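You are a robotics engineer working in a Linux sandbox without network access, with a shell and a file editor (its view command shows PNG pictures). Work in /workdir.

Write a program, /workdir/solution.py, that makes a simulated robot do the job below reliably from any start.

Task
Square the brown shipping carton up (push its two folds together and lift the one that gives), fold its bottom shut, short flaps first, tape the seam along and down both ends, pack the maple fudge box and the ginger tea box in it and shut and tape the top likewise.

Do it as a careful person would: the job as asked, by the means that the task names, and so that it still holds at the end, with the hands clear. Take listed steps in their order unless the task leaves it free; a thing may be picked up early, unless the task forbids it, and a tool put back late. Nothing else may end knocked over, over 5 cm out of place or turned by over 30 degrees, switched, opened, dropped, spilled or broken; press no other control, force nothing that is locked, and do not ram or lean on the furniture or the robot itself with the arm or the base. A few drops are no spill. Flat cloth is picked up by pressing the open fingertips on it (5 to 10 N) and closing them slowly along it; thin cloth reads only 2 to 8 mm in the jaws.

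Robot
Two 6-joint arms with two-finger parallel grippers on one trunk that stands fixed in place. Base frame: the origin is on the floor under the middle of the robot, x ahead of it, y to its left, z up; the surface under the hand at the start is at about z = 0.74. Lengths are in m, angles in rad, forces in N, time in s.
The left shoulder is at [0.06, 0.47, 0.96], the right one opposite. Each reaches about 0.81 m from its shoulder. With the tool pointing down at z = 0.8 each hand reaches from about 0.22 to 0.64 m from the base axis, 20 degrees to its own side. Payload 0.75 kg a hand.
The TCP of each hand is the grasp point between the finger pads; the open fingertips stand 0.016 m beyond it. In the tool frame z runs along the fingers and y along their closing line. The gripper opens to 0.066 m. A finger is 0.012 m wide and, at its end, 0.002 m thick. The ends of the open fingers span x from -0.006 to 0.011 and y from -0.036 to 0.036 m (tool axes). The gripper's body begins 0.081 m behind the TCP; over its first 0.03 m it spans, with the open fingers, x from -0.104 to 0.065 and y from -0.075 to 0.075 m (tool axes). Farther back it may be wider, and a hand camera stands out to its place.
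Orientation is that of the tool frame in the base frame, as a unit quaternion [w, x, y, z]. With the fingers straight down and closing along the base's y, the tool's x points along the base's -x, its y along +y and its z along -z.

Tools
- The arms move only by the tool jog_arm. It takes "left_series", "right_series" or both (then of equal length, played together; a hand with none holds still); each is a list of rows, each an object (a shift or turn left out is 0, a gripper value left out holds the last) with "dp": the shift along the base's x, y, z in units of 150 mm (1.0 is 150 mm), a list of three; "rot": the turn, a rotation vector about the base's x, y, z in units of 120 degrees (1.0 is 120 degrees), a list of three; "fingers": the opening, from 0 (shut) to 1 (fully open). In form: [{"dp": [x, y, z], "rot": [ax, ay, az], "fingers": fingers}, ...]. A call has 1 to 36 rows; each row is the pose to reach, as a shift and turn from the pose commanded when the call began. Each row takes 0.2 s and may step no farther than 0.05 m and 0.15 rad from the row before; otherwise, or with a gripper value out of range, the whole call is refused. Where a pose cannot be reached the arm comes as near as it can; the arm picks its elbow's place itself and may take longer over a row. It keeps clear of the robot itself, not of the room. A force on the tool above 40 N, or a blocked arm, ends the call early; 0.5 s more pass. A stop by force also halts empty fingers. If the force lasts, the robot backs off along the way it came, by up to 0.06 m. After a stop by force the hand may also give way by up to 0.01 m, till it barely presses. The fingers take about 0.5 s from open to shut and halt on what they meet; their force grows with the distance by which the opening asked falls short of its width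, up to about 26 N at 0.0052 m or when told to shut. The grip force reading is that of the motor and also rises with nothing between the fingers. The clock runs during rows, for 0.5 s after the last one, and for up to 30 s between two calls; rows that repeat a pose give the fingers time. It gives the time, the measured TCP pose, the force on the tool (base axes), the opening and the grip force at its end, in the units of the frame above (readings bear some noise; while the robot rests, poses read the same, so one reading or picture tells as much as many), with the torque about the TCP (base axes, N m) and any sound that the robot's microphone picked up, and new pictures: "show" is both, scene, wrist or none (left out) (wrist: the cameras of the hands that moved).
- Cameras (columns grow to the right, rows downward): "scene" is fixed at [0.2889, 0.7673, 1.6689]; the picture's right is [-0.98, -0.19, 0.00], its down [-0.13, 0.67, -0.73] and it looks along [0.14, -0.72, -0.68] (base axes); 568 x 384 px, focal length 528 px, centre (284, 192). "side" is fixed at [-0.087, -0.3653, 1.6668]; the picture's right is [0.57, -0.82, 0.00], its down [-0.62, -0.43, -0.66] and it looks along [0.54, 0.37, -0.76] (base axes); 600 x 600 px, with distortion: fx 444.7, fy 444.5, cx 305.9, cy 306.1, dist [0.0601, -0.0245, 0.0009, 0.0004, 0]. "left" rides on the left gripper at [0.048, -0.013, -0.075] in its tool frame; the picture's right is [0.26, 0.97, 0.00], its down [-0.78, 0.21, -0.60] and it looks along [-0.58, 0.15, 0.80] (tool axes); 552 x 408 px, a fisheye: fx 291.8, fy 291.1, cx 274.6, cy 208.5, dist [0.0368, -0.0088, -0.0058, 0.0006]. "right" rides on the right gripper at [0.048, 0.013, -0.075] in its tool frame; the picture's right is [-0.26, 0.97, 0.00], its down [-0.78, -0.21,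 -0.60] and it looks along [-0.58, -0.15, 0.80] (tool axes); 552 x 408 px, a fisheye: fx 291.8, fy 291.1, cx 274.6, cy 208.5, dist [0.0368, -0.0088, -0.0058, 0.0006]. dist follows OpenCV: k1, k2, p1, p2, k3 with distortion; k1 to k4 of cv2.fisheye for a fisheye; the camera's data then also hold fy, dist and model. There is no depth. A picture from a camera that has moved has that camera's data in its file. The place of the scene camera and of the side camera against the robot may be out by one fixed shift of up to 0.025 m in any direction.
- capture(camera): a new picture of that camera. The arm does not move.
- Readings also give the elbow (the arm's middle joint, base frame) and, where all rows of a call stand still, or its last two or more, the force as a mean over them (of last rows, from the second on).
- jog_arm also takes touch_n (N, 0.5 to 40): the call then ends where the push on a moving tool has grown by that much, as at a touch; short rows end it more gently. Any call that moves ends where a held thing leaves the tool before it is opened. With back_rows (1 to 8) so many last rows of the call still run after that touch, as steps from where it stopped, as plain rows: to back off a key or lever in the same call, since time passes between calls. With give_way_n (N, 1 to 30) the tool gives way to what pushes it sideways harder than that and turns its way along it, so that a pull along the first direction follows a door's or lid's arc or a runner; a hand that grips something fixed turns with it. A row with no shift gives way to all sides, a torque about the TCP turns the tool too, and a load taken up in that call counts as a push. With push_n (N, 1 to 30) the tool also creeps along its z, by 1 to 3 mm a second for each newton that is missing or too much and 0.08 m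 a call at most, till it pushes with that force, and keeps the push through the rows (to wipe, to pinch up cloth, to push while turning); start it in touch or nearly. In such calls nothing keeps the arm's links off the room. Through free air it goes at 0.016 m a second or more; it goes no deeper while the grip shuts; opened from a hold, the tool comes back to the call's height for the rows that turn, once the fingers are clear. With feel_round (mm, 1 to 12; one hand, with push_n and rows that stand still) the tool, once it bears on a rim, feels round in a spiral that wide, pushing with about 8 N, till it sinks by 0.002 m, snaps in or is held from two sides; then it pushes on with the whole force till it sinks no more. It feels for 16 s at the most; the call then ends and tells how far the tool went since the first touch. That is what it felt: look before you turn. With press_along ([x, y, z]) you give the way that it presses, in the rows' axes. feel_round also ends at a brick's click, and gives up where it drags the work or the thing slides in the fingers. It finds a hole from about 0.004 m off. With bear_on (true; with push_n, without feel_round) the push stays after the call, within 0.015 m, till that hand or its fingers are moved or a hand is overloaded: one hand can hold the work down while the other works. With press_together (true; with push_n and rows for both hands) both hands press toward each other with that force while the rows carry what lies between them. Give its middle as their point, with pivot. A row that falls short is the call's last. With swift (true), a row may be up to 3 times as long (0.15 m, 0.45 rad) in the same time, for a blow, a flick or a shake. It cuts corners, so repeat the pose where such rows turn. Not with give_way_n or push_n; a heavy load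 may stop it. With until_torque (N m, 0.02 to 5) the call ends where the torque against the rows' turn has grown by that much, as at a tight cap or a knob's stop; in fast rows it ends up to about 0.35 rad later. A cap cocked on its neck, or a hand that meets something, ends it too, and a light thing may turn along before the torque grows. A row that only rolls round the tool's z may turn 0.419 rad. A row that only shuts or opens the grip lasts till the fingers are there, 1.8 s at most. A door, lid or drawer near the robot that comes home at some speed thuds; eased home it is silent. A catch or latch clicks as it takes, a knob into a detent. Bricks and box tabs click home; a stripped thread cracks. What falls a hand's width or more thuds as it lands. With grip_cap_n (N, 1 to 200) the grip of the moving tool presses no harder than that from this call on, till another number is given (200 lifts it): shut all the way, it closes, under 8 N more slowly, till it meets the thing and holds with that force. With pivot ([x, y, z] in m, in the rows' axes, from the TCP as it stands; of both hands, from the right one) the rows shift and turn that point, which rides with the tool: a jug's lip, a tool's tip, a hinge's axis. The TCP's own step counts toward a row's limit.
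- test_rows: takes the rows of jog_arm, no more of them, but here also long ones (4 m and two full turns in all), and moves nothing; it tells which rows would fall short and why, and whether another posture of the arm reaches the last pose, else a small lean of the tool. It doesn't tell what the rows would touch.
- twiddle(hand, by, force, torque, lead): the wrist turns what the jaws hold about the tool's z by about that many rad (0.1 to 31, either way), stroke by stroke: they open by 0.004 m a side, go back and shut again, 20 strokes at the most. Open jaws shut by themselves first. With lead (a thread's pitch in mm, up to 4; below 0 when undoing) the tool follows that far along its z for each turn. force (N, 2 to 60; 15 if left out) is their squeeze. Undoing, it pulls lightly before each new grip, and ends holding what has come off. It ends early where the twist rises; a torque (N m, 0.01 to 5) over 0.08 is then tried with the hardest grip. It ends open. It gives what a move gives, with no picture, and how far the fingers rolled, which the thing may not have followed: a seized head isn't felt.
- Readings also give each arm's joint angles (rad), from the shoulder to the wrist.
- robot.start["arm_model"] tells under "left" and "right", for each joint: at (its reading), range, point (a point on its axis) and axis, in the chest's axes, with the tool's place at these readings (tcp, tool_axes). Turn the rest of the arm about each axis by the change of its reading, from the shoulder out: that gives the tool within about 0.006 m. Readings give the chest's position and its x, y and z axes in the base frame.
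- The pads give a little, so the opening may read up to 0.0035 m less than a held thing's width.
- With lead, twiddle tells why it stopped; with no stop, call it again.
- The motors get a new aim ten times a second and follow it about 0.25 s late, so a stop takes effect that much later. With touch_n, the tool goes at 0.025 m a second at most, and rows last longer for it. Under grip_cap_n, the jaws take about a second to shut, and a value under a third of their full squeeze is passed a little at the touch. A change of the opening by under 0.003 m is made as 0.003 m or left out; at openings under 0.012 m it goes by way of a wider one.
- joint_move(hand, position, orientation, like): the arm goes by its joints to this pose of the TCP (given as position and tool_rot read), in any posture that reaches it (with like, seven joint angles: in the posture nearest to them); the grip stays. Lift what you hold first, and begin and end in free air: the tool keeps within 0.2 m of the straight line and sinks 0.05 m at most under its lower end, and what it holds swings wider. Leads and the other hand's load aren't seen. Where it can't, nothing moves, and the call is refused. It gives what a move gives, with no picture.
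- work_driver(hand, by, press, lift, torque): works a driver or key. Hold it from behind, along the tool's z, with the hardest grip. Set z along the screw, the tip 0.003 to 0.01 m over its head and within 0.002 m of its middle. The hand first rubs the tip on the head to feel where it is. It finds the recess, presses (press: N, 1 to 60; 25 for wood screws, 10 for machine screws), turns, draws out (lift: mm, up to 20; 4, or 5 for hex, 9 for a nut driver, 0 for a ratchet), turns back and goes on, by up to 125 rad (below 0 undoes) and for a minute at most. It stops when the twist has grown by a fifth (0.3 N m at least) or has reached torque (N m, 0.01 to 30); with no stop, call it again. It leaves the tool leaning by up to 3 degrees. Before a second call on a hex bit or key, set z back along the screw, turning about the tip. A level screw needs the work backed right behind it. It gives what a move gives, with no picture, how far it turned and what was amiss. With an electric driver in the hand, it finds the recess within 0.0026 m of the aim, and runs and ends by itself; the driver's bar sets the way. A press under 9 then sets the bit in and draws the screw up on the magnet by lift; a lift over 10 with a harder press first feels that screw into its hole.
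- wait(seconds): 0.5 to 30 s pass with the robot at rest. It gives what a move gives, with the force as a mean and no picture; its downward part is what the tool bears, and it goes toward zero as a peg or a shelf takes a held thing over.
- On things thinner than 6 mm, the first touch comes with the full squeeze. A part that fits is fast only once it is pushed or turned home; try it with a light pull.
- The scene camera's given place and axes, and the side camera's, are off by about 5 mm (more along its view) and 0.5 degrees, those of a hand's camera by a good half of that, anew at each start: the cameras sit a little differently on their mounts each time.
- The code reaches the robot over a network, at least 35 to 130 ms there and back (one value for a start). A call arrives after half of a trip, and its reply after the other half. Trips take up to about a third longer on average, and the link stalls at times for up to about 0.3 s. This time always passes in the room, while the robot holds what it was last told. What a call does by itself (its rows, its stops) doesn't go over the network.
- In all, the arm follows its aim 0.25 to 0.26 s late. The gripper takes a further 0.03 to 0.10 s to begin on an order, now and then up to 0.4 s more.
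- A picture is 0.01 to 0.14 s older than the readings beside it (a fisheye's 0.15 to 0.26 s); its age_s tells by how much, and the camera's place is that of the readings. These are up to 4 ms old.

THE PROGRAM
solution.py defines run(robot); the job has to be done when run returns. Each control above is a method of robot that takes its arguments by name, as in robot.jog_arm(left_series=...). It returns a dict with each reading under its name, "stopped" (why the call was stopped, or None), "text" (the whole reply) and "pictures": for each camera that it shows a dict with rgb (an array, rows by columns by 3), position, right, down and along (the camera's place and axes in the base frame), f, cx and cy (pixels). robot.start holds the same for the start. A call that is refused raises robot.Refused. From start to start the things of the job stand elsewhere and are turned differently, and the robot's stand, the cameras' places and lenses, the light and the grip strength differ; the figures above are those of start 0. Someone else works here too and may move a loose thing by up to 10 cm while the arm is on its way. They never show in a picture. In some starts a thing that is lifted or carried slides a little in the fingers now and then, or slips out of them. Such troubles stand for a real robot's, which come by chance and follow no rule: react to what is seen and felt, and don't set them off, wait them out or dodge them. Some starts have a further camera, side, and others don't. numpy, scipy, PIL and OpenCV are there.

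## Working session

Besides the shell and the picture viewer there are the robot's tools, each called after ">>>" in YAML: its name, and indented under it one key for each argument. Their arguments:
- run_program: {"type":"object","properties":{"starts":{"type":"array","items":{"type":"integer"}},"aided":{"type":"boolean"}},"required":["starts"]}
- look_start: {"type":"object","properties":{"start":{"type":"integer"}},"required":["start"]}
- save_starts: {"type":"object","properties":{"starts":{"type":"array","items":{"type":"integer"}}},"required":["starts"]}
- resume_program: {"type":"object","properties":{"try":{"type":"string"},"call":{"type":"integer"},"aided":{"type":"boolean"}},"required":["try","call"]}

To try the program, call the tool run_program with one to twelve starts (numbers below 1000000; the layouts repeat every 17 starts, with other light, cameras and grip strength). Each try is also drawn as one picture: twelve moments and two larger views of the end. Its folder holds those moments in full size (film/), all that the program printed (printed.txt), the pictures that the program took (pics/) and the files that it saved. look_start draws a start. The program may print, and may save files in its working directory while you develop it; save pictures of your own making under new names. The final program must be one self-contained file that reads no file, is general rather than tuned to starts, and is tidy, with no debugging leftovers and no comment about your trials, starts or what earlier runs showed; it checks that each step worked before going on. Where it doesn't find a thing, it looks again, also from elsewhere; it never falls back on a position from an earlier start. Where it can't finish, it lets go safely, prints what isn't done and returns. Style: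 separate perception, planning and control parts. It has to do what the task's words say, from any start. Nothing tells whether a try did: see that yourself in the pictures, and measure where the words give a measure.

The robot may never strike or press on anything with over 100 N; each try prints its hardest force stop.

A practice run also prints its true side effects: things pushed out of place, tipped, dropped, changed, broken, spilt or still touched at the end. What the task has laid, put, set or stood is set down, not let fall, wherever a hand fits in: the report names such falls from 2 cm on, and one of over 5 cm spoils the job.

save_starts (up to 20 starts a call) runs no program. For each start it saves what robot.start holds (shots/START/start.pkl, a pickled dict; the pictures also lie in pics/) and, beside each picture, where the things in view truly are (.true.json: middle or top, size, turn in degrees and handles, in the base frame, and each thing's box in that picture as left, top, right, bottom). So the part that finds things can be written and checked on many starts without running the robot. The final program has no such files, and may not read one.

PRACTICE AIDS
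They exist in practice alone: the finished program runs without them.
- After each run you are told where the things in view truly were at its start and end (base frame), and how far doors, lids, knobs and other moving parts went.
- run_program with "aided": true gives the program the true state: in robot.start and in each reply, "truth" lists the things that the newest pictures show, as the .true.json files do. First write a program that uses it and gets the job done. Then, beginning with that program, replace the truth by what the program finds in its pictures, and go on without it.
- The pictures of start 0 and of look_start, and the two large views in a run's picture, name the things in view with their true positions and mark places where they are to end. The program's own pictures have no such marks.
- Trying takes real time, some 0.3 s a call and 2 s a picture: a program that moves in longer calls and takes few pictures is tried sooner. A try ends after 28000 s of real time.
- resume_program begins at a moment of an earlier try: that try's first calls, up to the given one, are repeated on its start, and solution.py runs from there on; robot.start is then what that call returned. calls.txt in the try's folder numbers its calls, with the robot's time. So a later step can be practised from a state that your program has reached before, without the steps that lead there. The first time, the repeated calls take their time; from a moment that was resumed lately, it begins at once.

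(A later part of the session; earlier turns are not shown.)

>>> run_program:
  starts: [0,1,5,7,8,11]
  aided: true

```text
start 0: the program ran to its end; ended at 1679 s after 664 calls; force stops 0; side effects: parcel tray was pushed out of place; picture: runs/071_start0/film.png
truly, at the start (base frame, m): brown shipping carton middle [0.501, -0.223, 0.742], turned -74.0 degrees; maple fudge box middle [0.574, 0.091, 0.78], turned -149.0 degrees; brown shipping carton inside top [0.458, -0.235, 0.818], turned -74.0 degrees; ginger tea box middle [0.514, 0.192, 0.779], turned -149.0 degrees; brown shipping carton left bottom flap middle [0.41, -0.212, 0.748], turned to 0.0 degrees (shut 90.0, open 0.0); brown shipping carton front bottom flap middle [0.416, -0.247, 0.742], turned to 0.0 degrees (shut 90.0, open 0.0); brown shipping carton back bottom flap middle [0.457, -0.391, 0.751], turned to 0.0 degrees (shut 90.0, open 0.0); brown shipping carton left wall middle [0.492, -0.189, 0.748], turned to 2.0 degrees (shut 90.0, open 0.0); brown shipping carton back wall middle [0.542, -0.367, 0.751], turned to 178.0 degrees (shut 90.0, open 0.0); brown shipping carton left top flap middle [0.574, -0.166, 0.748], turned to 0.0 degrees (shut 90.0, open 0.0); brown shipping carton front top flap middle [0.587, -0.199, 0.742], turned to 0.0 degrees (shut 90.0, open 0.0); brown shipping carton back top flap middle [0.628, -0.343, 0.751], turned to 0.0 degrees (shut 90.0, open 0.0); red tape gun middle [0.493, -0.568, 0.769], turned -5.0 degrees
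truly, at the end (base frame, m): brown shipping carton middle [0.42, -0.145, 0.866], turned -3.0 degrees; maple fudge box middle [0.495, 0.333, 0.78], turned -150.0 degrees; brown shipping carton inside top [0.424, -0.068, 0.911], turned -3.0 degrees; ginger tea box middle [0.437, 0.434, 0.779], turned -150.0 degrees; red tape gun middle [0.484, -0.552, 0.769], turned 180.0 degrees; brown shipping carton back bottom flap middle [0.433, -0.019, 0.944], turned to 44.8 degrees (shut 90.0, open 0.0); brown shipping carton back wall middle [0.435, 0.008, 0.866], turned to 92.4 degrees (shut 90.0, open 0.0); brown shipping carton left bottom flap middle [0.354, -0.065, 0.914], turned to 88.3 degrees (shut 90.0, open 0.0); brown shipping carton right bottom flap middle [0.501, -0.071, 0.914], turned to 88.5 degrees (shut 90.0, open 0.0); brown shipping carton front bottom flap middle [0.421, -0.121, 0.947], turned to 39.4 degrees (shut 90.0, open 0.0); brown shipping carton left wall middle [0.316, -0.062, 0.866], turned to 87.6 degrees (shut 90.0, open 0.0); brown shipping carton back top flap middle [0.435, 0.008, 0.778], turned to 0.1 degrees (shut 90.0, open 0.0); brown shipping carton right wall middle [0.539, -0.075, 0.866], turned to 87.6 degrees (shut 90.0, open 0.0); carton leaflet middle [0.846, -0.296, 0.873], turned -102.0 degrees
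truly, parts that move: brown shipping carton left bottom flap turns from 90 (shut) to 0 (open) degrees: 0 at the start, 0 to 102.7 on the way, 88.3 at the end; brown shipping carton front bottom flap turns from 90 (shut) to 0 (open) degrees: 0 at the start, 0 to 69.4 on the way, 39.4 at the end; brown shipping carton back bottom flap turns from 90 (shut) to 0 (open) degrees: 0 at the start, -2.7 to 73.7 on the way, 44.8 at the end; brown shipping carton left wall turns from 90 (shut) to 0 (open) degrees: 2 at the start, 2 to 135 on the way, 87.6 at the end; brown shipping carton back wall turns from 90 (shut) to 0 (open) degrees: 178 at the start, 45 to 178 on the way, 92.4 at the end; brown shipping carton left top flap turns from 90 (shut) to 0 (open) degrees: 0 at the start, 0 to 0 on the way, 0 at the end; brown shipping carton front top flap turns from 90 (shut) to 0 (open) degrees: 0 at the start, 0 to 7.6 on the way, 0.9 at the end; brown shipping carton back top flap turns from 90 (shut) to 0 (open) degrees: 0 at the start, -2.2 to 5.3 on the way, 0.1 at the end

start 1: the program ran to its end; ended at 1654 s after 672 calls; force stops 0; side effects: parcel tray was pushed out of place; picture: runs/071_start1/film.png
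truly, at the start (base frame, m): brown shipping carton middle [0.511, -0.21, 0.742], turned -94.0 degrees; maple fudge box middle [0.469, 0.084, 0.78], turned 132.0 degrees; brown shipping carton inside top [0.466, -0.206, 0.818], turned -94.0 degrees; ginger tea box middle [0.556, 0.162, 0.779], turned 132.0 degrees; brown shipping carton front bottom flap middle [0.422, -0.203, 0.742], turned to 0.0 degrees (shut 90.0, open 0.0); brown shipping carton left bottom flap middle [0.429, -0.168, 0.748], turned to 0.0 degrees (shut 90.0, open 0.0); brown shipping carton back bottom flap middle [0.411, -0.352, 0.751], turned to 0.0 degrees (shut 90.0, open 0.0); brown shipping carton left wall middle [0.514, -0.175, 0.748], turned to 2.0 degrees (shut 90.0, open 0.0); brown shipping carton back wall middle [0.499, -0.359, 0.751], turned to 178.0 degrees (shut 90.0, open 0.0); brown shipping carton right bottom flap middle [0.412, -0.388, 0.744], turned to -0.0 degrees (shut 90.0, open 0.0); brown shipping carton right wall middle [0.496, -0.394, 0.744], turned to 2.0 degrees (shut 90.0, open 0.0); brown shipping carton left top flap middle [0.598, -0.181, 0.748], turned to 0.0 degrees (shut 90.0, open 0.0); brown shipping carton front top flap middle [0.599, -0.217, 0.742], turned to 0.0 degrees (shut 90.0, open 0.0); brown shipping carton back top flap middle [0.588, -0.366, 0.751], turned to 0.0 degrees (shut 90.0, open 0.0); brown shipping carton right top flap middle [0.581, -0.401, 0.744], turned to -0.0 degrees (shut 90.0, open 0.0); treat tray middle [0.515, 0.125, 0.745], turned 132.0 degrees
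truly, at the end (base frame, m): brown shipping carton middle [0.427, -0.137, 0.866], turned -3.0 degrees; maple fudge box middle [0.411, 0.351, 0.78], turned 131.0 degrees; brown shipping carton inside top [0.431, -0.06, 0.911], turned -3.0 degrees; ginger tea box middle [0.469, 0.398, 0.779], turned 133.0 degrees; brown shipping carton right bottom flap middle [0.507, -0.063, 0.913], turned to 90.0 degrees (shut 90.0, open 0.0); brown shipping carton right wall middle [0.546, -0.067, 0.866], turned to 88.1 degrees (shut 90.0, open 0.0); brown shipping carton front bottom flap middle [0.429, -0.099, 0.917], turned to 90.2 degrees (shut 90.0, open 0.0); brown shipping carton left bottom flap middle [0.36, -0.057, 0.913], turned to 90.0 degrees (shut 90.0, open 0.0); brown shipping carton left wall middle [0.322, -0.054, 0.866], turned to 88.1 degrees (shut 90.0, open 0.0); brown shipping carton back bottom flap middle [0.438, -0.022, 0.917], turned to 90.3 degrees (shut 90.0, open 0.0); brown shipping carton right top flap middle [0.546, -0.067, 0.782], turned to -0.0 degrees (shut 90.0, open 0.0); brown shipping carton back wall middle [0.441, 0.016, 0.866], turned to 91.9 degrees (shut 90.0, open 0.0); brown shipping carton front top flap middle [0.427, -0.136, 0.778], turned to 1.3 degrees (shut 90.0, open 0.0); brown shipping carton left top flap middle [0.322, -0.054, 0.782], turned to 0.0 degrees (shut 90.0, open 0.0); brown shipping carton back top flap middle [0.441, 0.016, 0.778], turned to 1.0 degrees (shut 90.0, open 0.0); carton leaflet middle [0.837, -0.313, 0.873], turned -96.0 degrees
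truly, parts that move: brown shipping carton front bottom flap turns from 90 (shut) to 0 (open) degrees: 0 at the start, 0 to 90.3 on the way, 90.2 at the end; brown shipping carton left bottom flap turns from 90 (shut) to 0 (open) degrees: 0 at the start, 0 to 101 on the way, 90 at the end; brown shipping carton back bottom flap turns from 90 (shut) to 0 (open) degrees: 0 at the start, -3.7 to 90.3 on the way, 90.3 at the end; brown shipping carton left wall turns from 90 (shut) to 0 (open) degrees: 2 at the start, 2 to 135 on the way, 88.1 at the end; brown shipping carton back wall turns from 90 (shut) to 0 (open) degrees: 178 at the start, 45 to 178 on the way, 91.9 at the end; brown shipping carton right bottom flap turns from 90 (shut) to 0 (open) degrees: -0 at the start, -0 to 104 on the way, 90 at the end; brown shipping carton right wall turns from 90 (shut) to 0 (open) degrees: 2 at the start, 2 to 135 on the way, 88.1 at the end; brown shipping carton left top flap turns from 90 (shut) to 0 (open) degrees: 0 at the start, 0 to 0 on the way, 0 at the end

start 5: the program ran to its end; ended at 1506 s after 608 calls; force stops 0; side effects: parcel tray was pushed out of place; picture: runs/071_start5/film.png
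truly, at the start (base frame, m): brown shipping carton middle [0.472, -0.147, 0.742], turned -69.0 degrees; maple fudge box middle [0.526, 0.177, 0.78], turned 64.0 degrees; brown shipping carton inside top [0.431, -0.164, 0.818], turned -69.0 degrees; ginger tea box middle [0.631, 0.126, 0.779], turned 64.0 degrees; brown shipping carton front bottom flap middle [0.39, -0.18, 0.742], turned to 0.0 degrees (shut 90.0, open 0.0); brown shipping carton back bottom flap middle [0.444, -0.319, 0.751], turned to 0.0 degrees (shut 90.0, open 0.0); brown shipping carton left bottom flap middle [0.38, -0.145, 0.748], turned to 0.0 degrees (shut 90.0, open 0.0); brown shipping carton right bottom flap middle [0.461, -0.351, 0.744], turned to -0.0 degrees (shut 90.0, open 0.0); brown shipping carton back wall middle [0.527, -0.287, 0.751], turned to 178.0 degrees (shut 90.0, open 0.0); brown shipping carton left wall middle [0.46, -0.115, 0.748], turned to 2.0 degrees (shut 90.0, open 0.0); brown shipping carton right wall middle [0.54, -0.32, 0.744], turned to 2.0 degrees (shut 90.0, open 0.0); brown shipping carton front top flap middle [0.555, -0.115, 0.742], turned to 0.0 degrees (shut 90.0, open 0.0); brown shipping carton left top flap middle [0.539, -0.084, 0.748], turned to 0.0 degrees (shut 90.0, open 0.0); brown shipping carton back top flap middle [0.61, -0.255, 0.751], turned to 0.0 degrees (shut 90.0, open 0.0); brown shipping carton right top flap middle [0.619, -0.289, 0.744], turned to -0.0 degrees (shut 90.0, open 0.0); red tape gun middle [0.509, -0.546, 0.769], turned -24.0 degrees
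truly, at the end (base frame, m): brown shipping carton middle [0.421, -0.154, 0.866], turned -5.0 degrees; maple fudge box middle [0.415, 0.395, 0.78], turned 63.0 degrees; ginger tea box middle [0.519, 0.341, 0.779], turned 62.0 degrees; red tape gun middle [0.493, -0.545, 0.769], turned 175.0 degrees; brown shipping carton back bottom flap middle [0.437, -0.028, 0.944], turned to 45.4 degrees (shut 90.0, open 0.0); brown shipping carton back wall middle [0.439, -0.001, 0.866], turned to 92.1 degrees (shut 90.0, open 0.0); brown shipping carton left bottom flap middle [0.357, -0.073, 0.914], turned to 88.3 degrees (shut 90.0, open 0.0); brown shipping carton front bottom flap middle [0.423, -0.129, 0.946], turned to 40.9 degrees (shut 90.0, open 0.0); brown shipping carton right bottom flap middle [0.504, -0.082, 0.914], turned to 88.4 degrees (shut 90.0, open 0.0); brown shipping carton left wall middle [0.319, -0.068, 0.866], turned to 87.8 degrees (shut 90.0, open 0.0); brown shipping carton back top flap middle [0.439, -0.001, 0.778], turned to -0.1 degrees (shut 90.0, open 0.0); brown shipping carton right wall middle [0.542, -0.087, 0.866], turned to 87.8 degrees (shut 90.0, open 0.0); treat tray middle [0.47, 0.367, 0.745], turned 62.0 degrees
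truly, parts that move: brown shipping carton front bottom flap turns from 90 (shut) to 0 (open) degrees: 0 at the start, 0 to 71.7 on the way, 40.9 at the end; brown shipping carton back bottom flap turns from 90 (shut) to 0 (open) degrees: 0 at the start, -4.6 to 89.4 on the way, 45.4 at the end; brown shipping carton left bottom flap turns from 90 (shut) to 0 (open) degrees: 0 at the start, 0 to 103.2 on the way, 88.3 at the end; brown shipping carton right bottom flap turns from 90 (shut) to 0 (open) degrees: -0 at the start, -0 to 102.3 on the way, 88.4 at the end; brown shipping carton back wall turns from 90 (shut) to 0 (open) degrees: 178 at the start, 45 to 178 on the way, 92.1 at the end; brown shipping carton left wall turns from 90 (shut) to 0 (open) degrees: 2 at the start, 2 to 135 on the way, 87.8 at the end; brown shipping carton right wall turns from 90 (shut) to 0 (open) degrees: 2 at the start, 2 to 135 on the way, 87.8 at the end; brown shipping carton front top flap turns from 90 (shut) to 0 (open) degrees: 0 at the start, 0 to 6.4 on the way, 1.3 at the end

start 7: the program ran to its end; ended at 1779 s after 696 calls; force stops 0; side effects: parcel tray was pushed out of place; picture: runs/071_start7/film.png
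truly, at the start (base frame, m): maple fudge box middle [0.53, 0.206, 0.78], turned -15.0 degrees; brown shipping carton inside top [0.383, -0.198, 0.818], turned -78.0 degrees; ginger tea box middle [0.5, 0.092, 0.779], turned -15.0 degrees; brown shipping carton left bottom flap middle [0.336, -0.171, 0.748], turned to 0.0 degrees (shut 90.0, open 0.0); brown shipping carton front bottom flap middle [0.34, -0.207, 0.742], turned to 0.0 degrees (shut 90.0, open 0.0); brown shipping carton left wall middle [0.42, -0.154, 0.748], turned to 2.0 degrees (shut 90.0, open 0.0); brown shipping carton back bottom flap middle [0.37, -0.353, 0.751], turned to 0.0 degrees (shut 90.0, open 0.0); brown shipping carton left top flap middle [0.503, -0.137, 0.748], turned to 0.0 degrees (shut 90.0, open 0.0); brown shipping carton front top flap middle [0.514, -0.171, 0.742], turned to 0.0 degrees (shut 90.0, open 0.0); brown shipping carton back wall middle [0.457, -0.335, 0.751], turned to 178.0 degrees (shut 90.0, open 0.0); brown shipping carton back top flap middle [0.544, -0.317, 0.751], turned to 0.0 degrees (shut 90.0, open 0.0)
truly, at the end (base frame, m): brown shipping carton middle [0.416, -0.143, 0.866], turned -5.0 degrees; maple fudge box middle [0.473, 0.436, 0.78], turned -17.0 degrees; brown shipping carton inside top [0.423, -0.066, 0.911], turned -5.0 degrees; ginger tea box middle [0.44, 0.324, 0.779], turned -17.0 degrees; red tape gun middle [0.518, -0.598, 0.786], turned 0.0 degrees; brown shipping carton back bottom flap middle [0.433, -0.017, 0.944], turned to 44.6 degrees (shut 90.0, open 0.0)
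truly, parts that move: brown shipping carton left bottom flap turns from 90 (shut) to 0 (open) degrees: 0 at the start, 0 to 100.3 on the way, 88.4 at the end; brown shipping carton front bottom flap turns from 90 (shut) to 0 (open) degrees: 0 at the start, 0 to 68.4 on the way, 38.7 at the end; brown shipping carton left wall turns from 90 (shut) to 0 (open) degrees: 2 at the start, 2 to 135 on the way, 87.6 at the end; brown shipping carton back bottom flap turns from 90 (shut) to 0 (open) degrees: 0 at the start, -4.5 to 90.5 on the way, 44.6 at the end; brown shipping carton left top flap turns from 90 (shut) to 0 (open) degrees: 0 at the start, 0 to 0 on the way, 0 at the end; brown shipping carton front top flap turns from 90 (shut) to 0 (open) degrees: 0 at the start, 0 to 5.2 on the way, 1.1 at the end; brown shipping carton back wall turns from 90 (shut) to 0 (open) degrees: 178 at the start, 45 to 178 on the way, 92.4 at the end; brown shipping carton back top flap turns from 90 (shut) to 0 (open) degrees: 0 at the start, -1 to 5.9 on the way, 0.2 at the end

start 8: the program ran to its end; ended at 379 s after 213 calls; force stops 0; side effects: parcel tray was pushed out of place; picture: runs/071_start8/film.png
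truly, at the start (base frame, m): maple fudge box middle [0.636, 0.154, 0.78], turned -109.0 degrees; brown shipping carton inside top [0.369, -0.153, 0.818], turned -66.0 degrees; ginger tea box middle [0.525, 0.192, 0.779], turned -109.0 degrees; brown shipping carton left bottom flap middle [0.317, -0.137, 0.748], turned to 0.0 degrees (shut 90.0, open 0.0); brown shipping carton front bottom flap middle [0.328, -0.171, 0.742], turned to 0.0 degrees (shut 90.0, open 0.0); brown shipping carton left wall middle [0.395, -0.102, 0.748], turned to 2.0 degrees (shut 90.0, open 0.0); brown shipping carton back bottom flap middle [0.391, -0.307, 0.751], turned to 0.0 degrees (shut 90.0, open 0.0); brown shipping carton back wall middle [0.471, -0.27, 0.751], turned to 178.0 degrees (shut 90.0, open 0.0); brown shipping carton right bottom flap middle [0.409, -0.338, 0.744], turned to -0.0 degrees (shut 90.0, open 0.0); brown shipping carton left top flap middle [0.472, -0.067, 0.748], turned to 0.0 degrees (shut 90.0, open 0.0); brown shipping carton front top flap middle [0.49, -0.097, 0.742], turned to 0.0 degrees (shut 90.0, open 0.0); brown shipping carton right wall middle [0.486, -0.303, 0.744], turned to 2.0 degrees (shut 90.0, open 0.0); brown shipping carton back top flap middle [0.552, -0.234, 0.751], turned to 0.0 degrees (shut 90.0, open 0.0); brown shipping carton right top flap middle [0.563, -0.267, 0.744], turned to -0.0 degrees (shut 90.0, open 0.0)
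truly, at the end (base frame, m): brown shipping carton middle [0.418, -0.149, 0.866], turned -5.0 degrees; maple fudge box middle [0.524, 0.337, 0.78], turned -109.0 degrees; brown shipping carton inside top [0.424, -0.073, 0.911], turned -5.0 degrees; ginger tea box middle [0.413, 0.376, 0.779], turned -109.0 degrees; red tape gun middle [0.426, -0.488, 0.769], turned -26.0 degrees; brown shipping carton back bottom flap middle [0.435, -0.024, 0.944], turned to 46.1 degrees (shut 90.0, open 0.0)
truly, parts that move: brown shipping carton left bottom flap turns from 90 (shut) to 0 (open) degrees: 0 at the start, 0 to 101.8 on the way, 88.4 at the end; brown shipping carton front bottom flap turns from 90 (shut) to 0 (open) degrees: 0 at the start, 0 to 70.4 on the way, 39.9 at the end; brown shipping carton left wall turns from 90 (shut) to 0 (open) degrees: 2 at the start, 2 to 135 on the way, 87.5 at the end; brown shipping carton back bottom flap turns from 90 (shut) to 0 (open) degrees: 0 at the start, -4.5 to 90.3 on the way, 46.1 at the end; brown shipping carton back wall turns from 90 (shut) to 0 (open) degrees: 178 at the start, 45 to 178 on the way, 92.5 at the end; brown shipping carton right bottom flap turns from 90 (shut) to 0 (open) degrees: -0 at the start, -0 to 101.4 on the way, 88.6 at the end; brown shipping carton left top flap turns from 90 (shut) to 0 (open) degrees: 0 at the start, 0 to 0 on the way, 0 at the end; brown shipping carton front top flap turns from 90 (shut) to 0 (open) degrees: 0 at the start, 0 to 5 on the way, 1.2 at the end

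start 11: the program ran to its end; ended at 1834 s after 742 calls; force stops 1, the hardest at 42 N; side effects: parcel tray was pushed out of place; picture: runs/071_start11/film.png
truly, at the start (base frame, m): brown shipping carton middle [0.426, -0.159, 0.742], turned -79.0 degrees; maple fudge box middle [0.488, 0.198, 0.78], turned 36.0 degrees; brown shipping carton inside top [0.383, -0.168, 0.818], turned -79.0 degrees; ginger tea box middle [0.558, 0.104, 0.779], turned 36.0 degrees; treat tray middle [0.525, 0.148, 0.745], turned 36.0 degrees; brown shipping carton left bottom flap middle [0.336, -0.141, 0.748], turned to 0.0 degrees (shut 90.0, open 0.0); brown shipping carton front bottom flap middle [0.339, -0.176, 0.742], turned to 0.0 degrees (shut 90.0, open 0.0); brown shipping carton left wall middle [0.42, -0.125, 0.748], turned to 2.0 degrees (shut 90.0, open 0.0); brown shipping carton back bottom flap middle [0.367, -0.323, 0.751], turned to 0.0 degrees (shut 90.0, open 0.0); brown shipping carton left top flap middle [0.503, -0.109, 0.748], turned to 0.0 degrees (shut 90.0, open 0.0); brown shipping carton back wall middle [0.454, -0.307, 0.751], turned to 178.0 degrees (shut 90.0, open 0.0); brown shipping carton front top flap middle [0.514, -0.143, 0.742], turned to 0.0 degrees (shut 90.0, open 0.0); brown shipping carton right bottom flap middle [0.378, -0.357, 0.744], turned to -0.0 degrees (shut 90.0, open 0.0); brown shipping carton right wall middle [0.461, -0.341, 0.744], turned to 2.0 degrees (shut 90.0, open 0.0); brown shipping carton back top flap middle [0.542, -0.29, 0.751], turned to 0.0 degrees (shut 90.0, open 0.0); brown shipping carton right top flap middle [0.544, -0.325, 0.744], turned to -0.0 degrees (shut 90.0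, open 0.0)
truly, at the end (base frame, m): brown shipping carton middle [0.423, -0.145, 0.866], turned -7.0 degrees; maple fudge box middle [0.43, 0.433, 0.78], turned 36.0 degrees; brown shipping carton inside top [0.432, -0.069, 0.911], turned -7.0 degrees; ginger tea box middle [0.5, 0.339, 0.779], turned 36.0 degrees; brown shipping carton right bottom flap middle [0.505, -0.078, 0.913], turned to 90.0 degrees (shut 90.0, open 0.0); brown shipping carton right wall middle [0.543, -0.083, 0.866], turned to 89.8 degrees (shut 90.0, open 0.0); brown shipping carton front bottom flap middle [0.427, -0.108, 0.917], turned to 90.2 degrees (shut 90.0, open 0.0); brown shipping carton left bottom flap middle [0.359, -0.06, 0.913], turned to 90.0 degrees (shut 90.0, open 0.0); brown shipping carton left wall middle [0.321, -0.056, 0.866], turned to 89.8 degrees (shut 90.0, open 0.0); brown shipping carton back bottom flap middle [0.437, -0.031, 0.917], turned to 90.3 degrees (shut 90.0, open 0.0); brown shipping carton right top flap middle [0.542, -0.082, 0.781], turned to 1.4 degrees (shut 90.0, open 0.0); brown shipping carton back wall middle [0.441, 0.007, 0.866], turned to 90.2 degrees (shut 90.0, open 0.0); carton leaflet middle [0.788, -0.289, 0.873], turned -92.0 degrees; brown shipping carton left top flap middle [0.32, -0.055, 0.781], turned to -1.2 degrees (shut 90.0, open 0.0); brown shipping carton front top flap middle [0.422, -0.15, 0.778], turned to -6.5 degrees (shut 90.0, open 0.0); brown shipping carton back top flap middle [0.441, 0.007, 0.778], turned to 0.7 degrees (shut 90.0, open 0.0)
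truly, parts that move: brown shipping carton left bottom flap turns from 90 (shut) to 0 (open) degrees: 0 at the start, 0 to 104.1 on the way, 90 at the end; brown shipping carton front bottom flap turns from 90 (shut) to 0 (open) degrees: 0 at the start, 0 to 90.3 on the way, 90.2 at the end; brown shipping carton left wall turns from 90 (shut) to 0 (open) degrees: 2 at the start, 2 to 135 on the way, 89.8 at the end; brown shipping carton back bottom flap turns from 90 (shut) to 0 (open) degrees: 0 at the start, -5.1 to 90.4 on the way, 90.3 at the end; brown shipping carton left top flap turns from 90 (shut) to 0 (open) degrees: 0 at the start, -1.4 to 0 on the way, -1.2 at the end; brown shipping carton back wall turns from 90 (shut) to 0 (open) degrees: 178 at the start, 45 to 178 on the way, 90.2 at the end; brown shipping carton front top flap turns from 90 (shut) to 0 (open) degrees: 0 at the start, -19.5 to 4.5 on the way, -6.5 at the end; brown shipping carton right bottom flap turns from 90 (shut) to 0 (open) degrees: -0 at the start, -0 to 102.2 on the way, 90 at the end
```

```bash
cd /workdir/runs; cat > ../dev/gs.sh <<'EOF'
#!/bin/bash
# gs.sh RUNDIR : gun digest
sed -n '/STEP 6/,$p' /workdir/runs/$1/log.txt | grep -E "DROP|red|SETBACK|FAIL|grasp|move|push|approach|Error|stopped" | sed -E 's/  see  //; s/ red 0\.[0-9]+//; s/Setback while trying to //; s/ C\(.*//; s/[][]|'"'"'//g; s/^ +//' | cut -c1-${2:-90} | tr '\n' ';' | sed 's/DROP/\nDROP/g'; echo
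EOF
chmod +x ../dev/gs.sh; for s in 0 8; do echo == $s; ../dev/gs.sh 071_start$s; done; tail -12 071_start8/log.txt | cut -c1-200
```

```text
== 0
224 (501,-566) -4.5 s0.74 ((493,-568,769), -5.0, 0);approach 230 (2,-1) -0.1 (70);231 grasp r(0,0,2)g21.6  ;
DROP at 3.00 ;241 (669,-266) -109.3 s0.65 over, ((669,-265,767), -108.0, 174);approach 255 (1,0) -1.1 (17);260 (689,-267) -111.8 s0.64 over, ((689,-265,768), -111.0, 174);approach 274 (1,4) -0.9 (22);279 (704,-267) -110.3 s0.64 over, ((703,-265,767), -109.0, 175);approach 292 (2,-1) 0.7 (46);293 push r(8,1,9)g26.7  ;299 (568,-305) -111.4 s0.49 over, ((571,-302,769), -108.0, 180);approach 313 (-1,0) 0.4 (40);314 grasp r(1,-1,0)g22.5  ;316 move r(2,1,2)g21.9  ;322 (431,-453) 11.2 s0.59 over, ((422,-452,767), 13.0, 175);approach 336 (1,0) -0.7 (35);337 grasp r(0,-1,-1)g21.9  ;338 move r(0,-2,0)g21.9  ;344 (428,-452) 57.5 s0.50 over, ((423,-457,767), 58.0, 176);approach 358 (3,10) 2.5 (32);362 (414,-447) 53.5 s0.54 over, ((405,-453,767), 55.0, 176);approach 376 (2,-1) -0.8 (45);377 grasp r(-1,0,-2)g21.9  ;389 (322,-378) 88.6 s0.40 edge, ((382,-430,769), 52.0, 0);approach 403 (1,1) -0.5 (72);404 grasp r(1,0,-1)g21.6  ;406 move r(0,-5,-1)g21.9  ;412 (501,-569) -3.7 s0.77 ((493,-571,769), -4.0, 0);415 (500,-569) -3.6 s0.73 ((493,-571,769), -4.0, 0);approach 419 (2,-1) -0.1 (71);420 grasp r(1,0,0)g21.6  ;
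DROP at 3.29 ;430 (501,-183) 182.3 s0.71 edge, ((542,-182,789), -178.0, 90);approach 443 (0,0) 0.4 (45);444 grasp r(2,1,-1)g36.3;446 move r(2,-1,1)g32.0  ;452 (477,-464) 308.5 s0.71 edge, ((451,-436,789), -52.0, 90);approach 466 (3,0) 0.2 (54);467 grasp r(1,0,0)g33.8  ;468 move r(1,0,0)g33.8  ;474 (482,-471) 349.2 s0.74 edge, ((443,-466,789), -11.0, 90);approach 488 (0,1) -0.0 (57);489 grasp r(1,0,-2)g33.8  ;490 move r(-2,1,-1)g33.8  ;496 (432,-543) 328.7 s0.76 ((426,-542,769), -32.0, 0);approach 510 (1,-1) -0.0 (66);511 grasp r(-1,-1,-1)g21.6  ;512 move r(-3,1,-1)g21.9  ;518 (499,-564) 355.8 s0.74 ((492,-566,769), -5.0, 0);521 (499,-564) 355.9 s0.73 ((492,-566,769), -5.0, 0);approach 527 (2,-1) -0.2 (69);528 grasp r(0,0,2)g21.6  ;! 530 right hand out of reach, approached as far as the arm can: row 11 (row 11: joint 6 a;SETBACK 530 gdrop: a move ended early (out of reach);543 (480,-548) 180.9 s0.74 ((483,-549,769), -180.0, 0);approach 556 (0,0) 0.0 (62);557 grasp r(0,0,1)g21.6  ;559 move r(3,1,1)g21.9  ;565 (504,-566) 306.2 s0.73 ((498,-563,769), -55.0, 0);approach 578 (0,-2) -0.1 (67);579 grasp r(1,-1,0)g21.6  ;580 move r(0,3,1)g21.9  ;586 (500,-564) 355.3 s0.71 ((492,-566,769), -5.0, 0);approach 591 (1,-1) -0.1 (70);592 grasp r(1,0,-1)g21.6  ;! 594 right hand out of reach, approached as far as the arm can: row 11 (row 11: joint 6 a;SETBACK 594 gdrop: a move ended early (out of reach);607 (481,-549) 181.0 s0.75 ((484,-550,769), -180.0, 0);approach 622 (0,0) -0.4 (63);623 grasp r(-1,0,0)g21.6  ;625 move r(-1,-1,0)g21.6  ;631 (499,-568) 305.7 s0.73 ((494,-565,769), -55.0, 0);approach 645 (0,-1) -0.1 (72);646 grasp r(0,-1,-2)g21.6  ;647 move r(-2,-1,-2)g21.6  ;653 (498,-567) 354.4 s0.72 ((491,-569,769), -6.0, 0);approach 657 (1,-1) -0.0 (67);658 grasp r(0,-1,0)g21.6  ;! 660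 right hand out of reach, approached as far as the arm can: row 11 (row 11: joint 6 a;SETBACK 660 gdrop: a move ended early (out of reach);FAIL;
== 8
189 (439,-521) -0.2 s0.68 ((426,-525,769), -1.0, 0);approach 194 (2,-1) -0.2 (71);195 grasp r(0,0,-1)g21.8  ;
DROP at 0.89 ;! 200 right hand out of reach, approached as far as the arm can: row 4 (row 4: joint 5 at ;! 202 right hand out of reach, approached as far as the arm can: row 1 (row 1: joint 5 at ;SETBACK 202 gfix: a move ended early (out of reach);! 204 right hand out of reach, approached as far as the arm can: row 5 (row 5: joint 5 at ;! 206 right hand out of reach, approached as far as the arm can: row 1 (row 1: joint 5 at ;SETBACK 206 gfix: a move ended early (out of reach);! 208 right hand out of reach, approached as far as the arm can: row 5 (row 5: joint 5 at ;! 210 right hand out of reach, approached as far as the arm can: row 1 (row 1: joint 5 at ;SETBACK 210 gfix: a move ended early (out of reach);! 212 right hand out of reach, approached as far as the arm can: row 5 (row 5: joint 5 at ;FAIL;
STEP 7 gfix call 201 t 365 cpu 59
    ! 202 right hand out of reach, approached as far as the arm can: row 1 (row 1: joint 5 at its end (1 is at the shoulder); short by 0.02 m and 0.017 rad)
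SETBACK 202 Setback while trying to gfix: a move ended early (out of reach)
    ! 204 right hand out of reach, approached as far as the arm can: row 5 (row 5: joint 5 at its end (1 is at the shoulder); short by 0.013 m and 0.017 rad)
    ! 206 right hand out of reach, approached as far as the arm can: row 1 (row 1: joint 5 at its end (1 is at the shoulder); short by 0.028 m and 0.035 rad)
SETBACK 206 Setback while trying to gfix: a move ended early (out of reach)
    ! 208 right hand out of reach, approached as far as the arm can: row 5 (row 5: joint 5 at its end (1 is at the shoulder); short by 0.009 m and 0.017 rad)
    ! 210 right hand out of reach, approached as far as the arm can: row 1 (row 1: joint 5 at its end (1 is at the shoulder); short by 0.029 m and 0.035 rad)
SETBACK 210 Setback while trying to gfix: a move ended early (out of reach)
    ! 212 right hand out of reach, approached as far as the arm can: row 5 (row 5: joint 5 at its end (1 is at the shoulder); short by 0.008 m and 0.017 rad)
FAIL
END t 379
```

```bash
cd /workdir/runs; sed -i 's/|approach|/|/' ../dev/gs.sh; for s in 1 5 7 11; do echo == $s; ../dev/gs.sh 071_start$s 80; done
```

```text
== 1
229 (487,-621) -0.4 s0.70 ((482,-620,769), 0.0, 0);235 grasp r(-1,1,-3)g21.6  ;
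DROP at 0.99 ;245 (599,-433) -16.3 s0.41 edge, ((646,-467,789), -114.0, 90);260 grasp r(1,0,0)g35.9  ;262 move r(3,-1,1)g33.8  ;268 (488,-472) -10.8 s0.77 edge, ((448,-464,789), -10.0, 90);282 grasp r(2,0,0)g33.8  ;283 move r(-1,0,0)g33.8  ;289 (446,-535) -34.3 s0.74 ((442,-531,769), -35.0, 0);304 grasp r(1,0,-1)g21.6  ;305 move r(0,3,-2)g21.6  ;311 (487,-617) 1.0 s0.69 ((482,-615,769), 0.0, 0);314 (487,-616) 0.1 s0.70 ((482,-615,769), 0.0, 0);320 grasp r(0,1,-1)g21.6  ;
DROP at 2.30 back;330 (431,-225) 180.5 s0.64 edge, ((465,-222,789), 180.0, 90);344 grasp r(0,0,0)g33.8;346 move r(1,0,-1)g33.8  ;352 (478,-467) 304.6 s0.75 edge, ((457,-435,789), -56.0, 90);367 grasp r(1,0,-1)g33.8  ;368 move r(2,-1,-1)g33.8  ;374 (483,-471) 349.5 s0.75 edge, ((446,-463,789), -10.0, 90);389 grasp r(1,0,-2)g33.8  ;390 move r(-1,1,-2)g33.8  ;396 (440,-536) 326.2 s0.75 ((435,-533,769), -34.0, 0);411 grasp r(-1,-1,-1)g21.6  ;412 move r(-1,3,-1)g21.6  ;418 (487,-617) 361.1 s0.69 ((482,-615,769), 0.0, 0);421 (487,-616) 360.3 s0.70 ((482,-615,769), 0.0, 0);426 grasp r(1,0,0)g21.6  ;SETBACK 428 gdrop: a move ended early (out of reach);441 (466,-557) 201.6 s0.69 ((477,-569,769), 173.0, 0);457 grasp r(1,0,1)g21.6  ;459 move r(2,0,1)g21.6  ;465 (488,-620) 50.6 s0.67 ((485,-622,769), 49.0, 0);481 grasp r(-2,1,1)g21.6  ;482 move r(-1,-1,0)g21.6  ;488 (486,-621) -0.2 s0.74 ((482,-620,769), -1.0, 0);495 grasp r(-1,-1,1)g21.6  ;
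DROP at 1.55 ;505 (449,-247) -45.0 s0.59 ((444,-242,769), -45.0, 0);520 grasp r(1,0,-2)g21.6;522 move r(-1,-1,-3)g21.6  ;528 (486,-622) -0.3 s0.67 ((481,-621,769), -1.0, 0);531 (486,-622) -1.1 s0.70 ((481,-621,769), -1.0, 0);537 grasp r(-1,0,-1)g21.6  ;
DROP at 1.06 ;547 (447,-432) -39.2 s0.73 ((442,-428,769), -40.0, 0);563 grasp r(-2,-1,-2)g21.6  ;565 move r(-1,3,-3)g21.6  ;571 (487,-618) 0.8 s0.68 ((482,-616,769), 0.0, 0);574 (487,-617) -0.0 s0.70 ((482,-616,769), 0.0, 0);622 grasp r(0,0,0)g21.6;
== 5
228 (521,-542) -23.4 s0.72 ((509,-546,769), -24.0, 0);235 grasp r(2,-2,0)g21.8  ;
DROP at 1.17 back;245 (431,-401) -59.0 s0.64 ((423,-401,769), -60.0, 0);260 grasp r(-1,-1,0)g21.8  ;262 move r(-1,0,0)g21.8  ;268 (521,-541) -23.3 s0.74 ((509,-545,769), -24.0, 0);271 (520,-541) -23.2 s0.74 ((509,-545,769), -24.0, 0);277 grasp r(-2,1,-1)g21.8  ;
DROP at 0.81 back;287 (570,-582) -9.2 s0.53 edge, ((529,-581,786), -10.0, 90);303 grasp r(3,-1,0)g33.9  ;304 move r(6,-2,-1)g33.9  ;310 (497,-475) -11.1 s0.54 edge, ((443,-470,786), -12.0, 90);325 grasp r(1,1,0)g33.8  ;326 move r(-1,-1,-1)g33.8  ;332 (463,-426) -5.5 s0.70 ((453,-431,769), -6.0, 0);347 grasp r(0,3,0)g21.8  ;348 move r(1,5,0)g21.8  ;354 (523,-535) -22.2 s0.70 ((511,-539,769), -23.0, 0);357 (523,-535) -22.2 s0.73 ((511,-539,769), -23.0, 0);363 grasp r(-3,0,-2)g21.8  ;
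DROP at 1.41 back;373 (582,-430) 175.7 s0.59 edge, ((624,-440,789), 175.0, 90);389 grasp r(-1,0,1)g44.3  ;391 move r(1,-1,-1)g33.8  ;397 (478,-464) 302.4 s0.73 edge, ((453,-437,789), -59.0, 90);412 grasp r(-1,0,-1)g33.8  ;413 move r(2,0,-1)g33.8  ;419 (485,-471) 349.2 s0.75 edge, ((440,-469,789), -11.0, 90);434 grasp r(0,1,-1)g33.8  ;435 move r(-2,2,-1)g33.8  ;441 (441,-528) 316.4 s0.67 ((431,-530,769), -44.0, 0);456 grasp r(0,-1,-1)g21.8  ;457 move r(1,-3,-1)g21.8  ;463 (521,-545) 336.0 s0.74 ((510,-549,769), -25.0, 0);466 (521,-545) 336.0 s0.72 ((510,-549,769), -25.0, 0);471 grasp r(2,0,-1)g21.8  ;SETBACK 473 gdrop: a move ended early (out of reach);486 (497,-542) 175.7 s0.72 ((496,-547,769), 174.0, 0);500 grasp r(1,-1,-2)g21.8  ;502 move r(0,-1,-1)g21.8  ;508 (522,-546) 299.4 s0.72 ((512,-547,769), -62.0, 0);524 grasp r(0,-1,-2)g21.8  ;525 move r(-2,-2,-2)g21.8  ;531 (518,-545) 335.4 s0.74 ((507,-549,769), -25.0, 0);537 grasp r(2,-1,-1)g21.8  ;SETBACK 539 gdrop: a move ended early (out of reach);552 (497,-540) 176.2 s0.72 ((496,-545,769), 175.0, 0);566 grasp r(0,1,-1)g21.8  ;568 move r(3,1,-1)g21.8  ;574 (525,-543) 300.9 s0.71 ((516,-544,769), -60.0, 0);589 grasp r(-1,0,-2)g21.8  ;590 move r(0,-2,-2)g21.8  ;596 (521,-545) 335.6 s0.75 ((510,-549,769), -25.0, 0);602 grasp r(1,-1,1)g21.8  ;SETBACK 604 gdrop: a move ended early (out of reach);FAIL;
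== 7
208 (486,-612) -6.2 s0.77 ((480,-607,769), -6.0, 0);214 grasp r(-1,-2,0)g21.6  ;
DROP at 1.33 back;224 (576,-447) 180.8 s0.59 edge, ((622,-443,789), -179.0, 90);239 grasp r(3,1,-2)g36.7  ;241 move r(2,1,-1)g33.6  ;247 (476,-463) 306.3 s0.76 edge, ((451,-429,789), -53.0, 90);262 grasp r(-1,0,0)g33.6  ;263 move r(3,0,0)g33.8  ;269 (486,-471) 348.8 s0.78 edge, ((444,-460,789), -11.0, 90);284 grasp r(0,0,0)g33.6  ;285 move r(-3,0,1)g33.6  ;291 (441,-534) 326.6 s0.78 ((435,-528,769), -34.0, 0);305 grasp r(2,-1,-1)g21.6  ;306 move r(-1,1,-1)g21.6  ;312 (484,-611) 353.2 s0.73 ((478,-607,769), -7.0, 0);315 (484,-612) 353.4 s0.75 ((478,-607,769), -7.0, 0);322 grasp r(0,0,-2)g21.6  ;SETBACK 324 gdrop: a move ended early (out of reach);337 (470,-573) 174.2 s0.78 ((474,-567,769), 174.0, 0);353 grasp r(0,-2,2)g21.6  ;355 move r(0,-2,2)g21.8  ;361 (485,-614) 50.6 s0.67 ((482,-613,769), 50.0, 0);376 grasp r(-1,0,1)g21.6  ;377 move r(0,0,1)g21.8  ;383 (486,-611) -5.7 s0.79 ((480,-606,769), -6.0, 0);390 grasp r(-2,-2,-1)g21.6  ;
DROP at 3.47 ;400 (484,-193) 171.4 s0.73 edge, ((522,-194,789), 172.0, 90);416 grasp r(1,1,4)g34.1;418 move r(1,0,4)g33.8  ;424 (480,-470) 296.3 s0.74 edge, ((460,-432,789), -64.0, 90);439 grasp r(0,2,-2)g33.6  ;440 move r(2,0,-2)g33.8  ;446 (487,-472) 349.0 s0.80 edge, ((445,-461,789), -10.0, 90);462 grasp r(1,-2,1)g33.6  ;463 move r(-3,-2,0)g33.6  ;469 (444,-535) 323.5 s0.78 ((438,-529,769), -37.0, 0);484 grasp r(0,0,-1)g21.6  ;485 move r(-2,1,-1)g21.6  ;491 (484,-610) 354.4 s0.74 ((478,-606,769), -6.0, 0);494 (484,-610) 354.5 s0.75 ((478,-606,769), -6.0, 0);500 grasp r(1,0,0)g21.6  ;SETBACK 502 gdrop: a move ended early (out of reach);515 (472,-572) 173.6 s0.78 ((476,-567,769), 173.0, 0);531 grasp r(0,-1,3)g21.6  ;533 move r(2,1,3)g21.8  ;539 (486,-610) 51.3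 s0.64 ((483,-609,769), 50.0, 0);555 grasp r(-1,-1,1)g21.6  ;556 move r(-2,0,1)g21.8  ;562 (485,-610) -4.5 s0.76 ((479,-606,769), -5.0, 0);569 grasp r(1,-2,0)g21.6  ;
DROP at 2.63 ;579 (442,-229) -180.7 s0.69 edge, ((479,-225,789), 179.0, 90);594 grasp r(0,0,0)g33.6  ;596 move r(2,2,0)g33.6  ;602 (480,-465) -55.7 s0.75 edge, ((455,-430,789), -56.0, 90);617 grasp r(1,0,0)g33.6  ;618 move r(3,0,0)g33.8  ;624 (486,-471) -11.4 s0.79 edge, ((443,-461,789), -11.0, 90);640 grasp r(1,1,0)g33.6  ;641 move r(0,1,-1)g33.6  ;647 (443,-534) -35.1 s0.77 ((437,-528,769), -35.0, 0);662 grasp r(1,-1,-2)g21.6  ;663 move r(-3,1,-2)g21.8  ;669 (482,-611) -6.7 s0.73 ((476,-607,769), -7.0, 0);672 (482,-612) -6.6 s0.75 ((476,-607,769), -7.0, 0);678 grasp r(0,0,-1)g21.6  ;
DROP at 0.33 back;SETBACK 685 gfix: a move ended early (out of reach);SETBACK 689 gfix: a move ended early (out of reach);SETBACK 693 gfix: a move ended early (out of reach);FAIL;
== 11
203 (454,-575) 9.4 s0.70 ((444,-579,769), 9.0, 0);209 grasp r(0,-1,0)g21.7  ;
DROP at 1.12 ;219 (470,-495) 3.4 s0.57 edge, ((429,-499,786), 4.0, 90);234 grasp r(2,-1,0)g33.8  ;235 move r(-2,-3,-2)g33.8  ;241 (439,-443) 7.0 s0.75 ((430,-447,769), 6.0, 0);256 grasp r(0,1,0)g21.7  ;257 move r(-3,1,0)g21.7  ;263 (452,-573) 9.3 s0.66 ((442,-577,769), 9.0, 0);266 (451,-572) 9.4 s0.70 ((442,-577,769), 9.0, 0);272 grasp r(0,1,-2)g21.7  ;
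DROP at 1.95 back;282 (332,-227) -163.2 s0.70 edge, ((372,-217,789), -163.0, 90);! 298 stopped in row 8 (right hand): the force on the tool passed its limit at 4;298 grasp r(0,0,0)g0.0;SETBACK 298 gfix: a move ended early (stopped in row 8 (right hand): the force o;316 (335,-227) -163.1 s0.76 edge, ((372,-217,789), -163.0, 90);330 grasp r(1,-1,-1)g33.8  ;333 move r(2,0,0)g33.8  ;339 (452,-467) -38.6 s0.71 edge, ((420,-448,789), -39.0, 90);354 grasp r(0,0,-1)g33.8  ;355 move r(2,1,-1)g33.8  ;361 (457,-470) -11.0 s0.78 edge, ((414,-466,789), -11.0, 90);376 grasp r(-1,-1,-2)g33.8  ;377 move r(-2,1,-1)g33.8  ;383 (418,-535) -31.2 s0.77 ((408,-535,769), -32.0, 0);398 grasp r(0,0,-1)g21.7  ;399 move r(0,4,-2)g21.7  ;405 (452,-569) 10.4 s0.64 ((443,-574,769), 10.0, 0);408 (452,-569) 10.5 s0.69 ((443,-574,769), 10.0, 0);415 grasp r(-1,2,0)g21.7  ;
DROP at 3.49 ;425 (517,-119) 170.0 s0.58 edge, ((556,-128,797), 170.0, 90);439 push r(-4,-3,-11)g27.0;445 (475,-195) 99.0 s0.44 over, ((471,-207,767), 101.0, 176);459 grasp r(-1,-1,-1)g22.0  ;461 move r(2,0,0)g21.7  ;467 (429,-383) 63.2 s0.60 edge, ((420,-456,767), 61.0, 176);483 grasp r(0,1,0)g22.4  ;495 (393,-430) 57.7 s0.56 ((387,-439,769), 57.0, 0);511 grasp r(-2,0,-2)g21.7  ;512 move r(-1,-2,-2)g21.7  ;518 (453,-574) 10.5 s0.68 ((444,-579,769), 10.0, 0);521 (453,-574) 10.2 s0.70 ((444,-579,769), 10.0, 0);527 grasp r(0,-1,0)g21.7  ;
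DROP at 1.53 ;537 (583,-352) -175.1 s0.69 edge, ((594,-353,810), -175.0, 90);552 grasp r(2,0,0)g31.5  ;554 move r(0,3,4)g31.5  ;559 (428,-430) -50.3 s0.74 edge, ((400,-405,789), -51.0, 90);573 grasp r(1,0,0)g33.8  ;574 move r(2,0,0)g33.8  ;580 (458,-470) -11.3 s0.77 edge, ((414,-466,789), -11.0, 90);595 grasp r(-1,0,1)g33.8  ;596 move r(-2,1,0)g33.8  ;602 (418,-533) -31.6 s0.76 ((409,-533,769), -32.0, 0);617 grasp r(1,1,-2)g21.7  ;618 move r(-2,3,-2)g21.7  ;624 (452,-570) 10.8 s0.65 ((443,-574,769), 10.0, 0);627 (452,-569) 10.0 s0.69 ((443,-574,769), 10.0, 0);692 grasp r(0,0,-1)g21.7  ;
```

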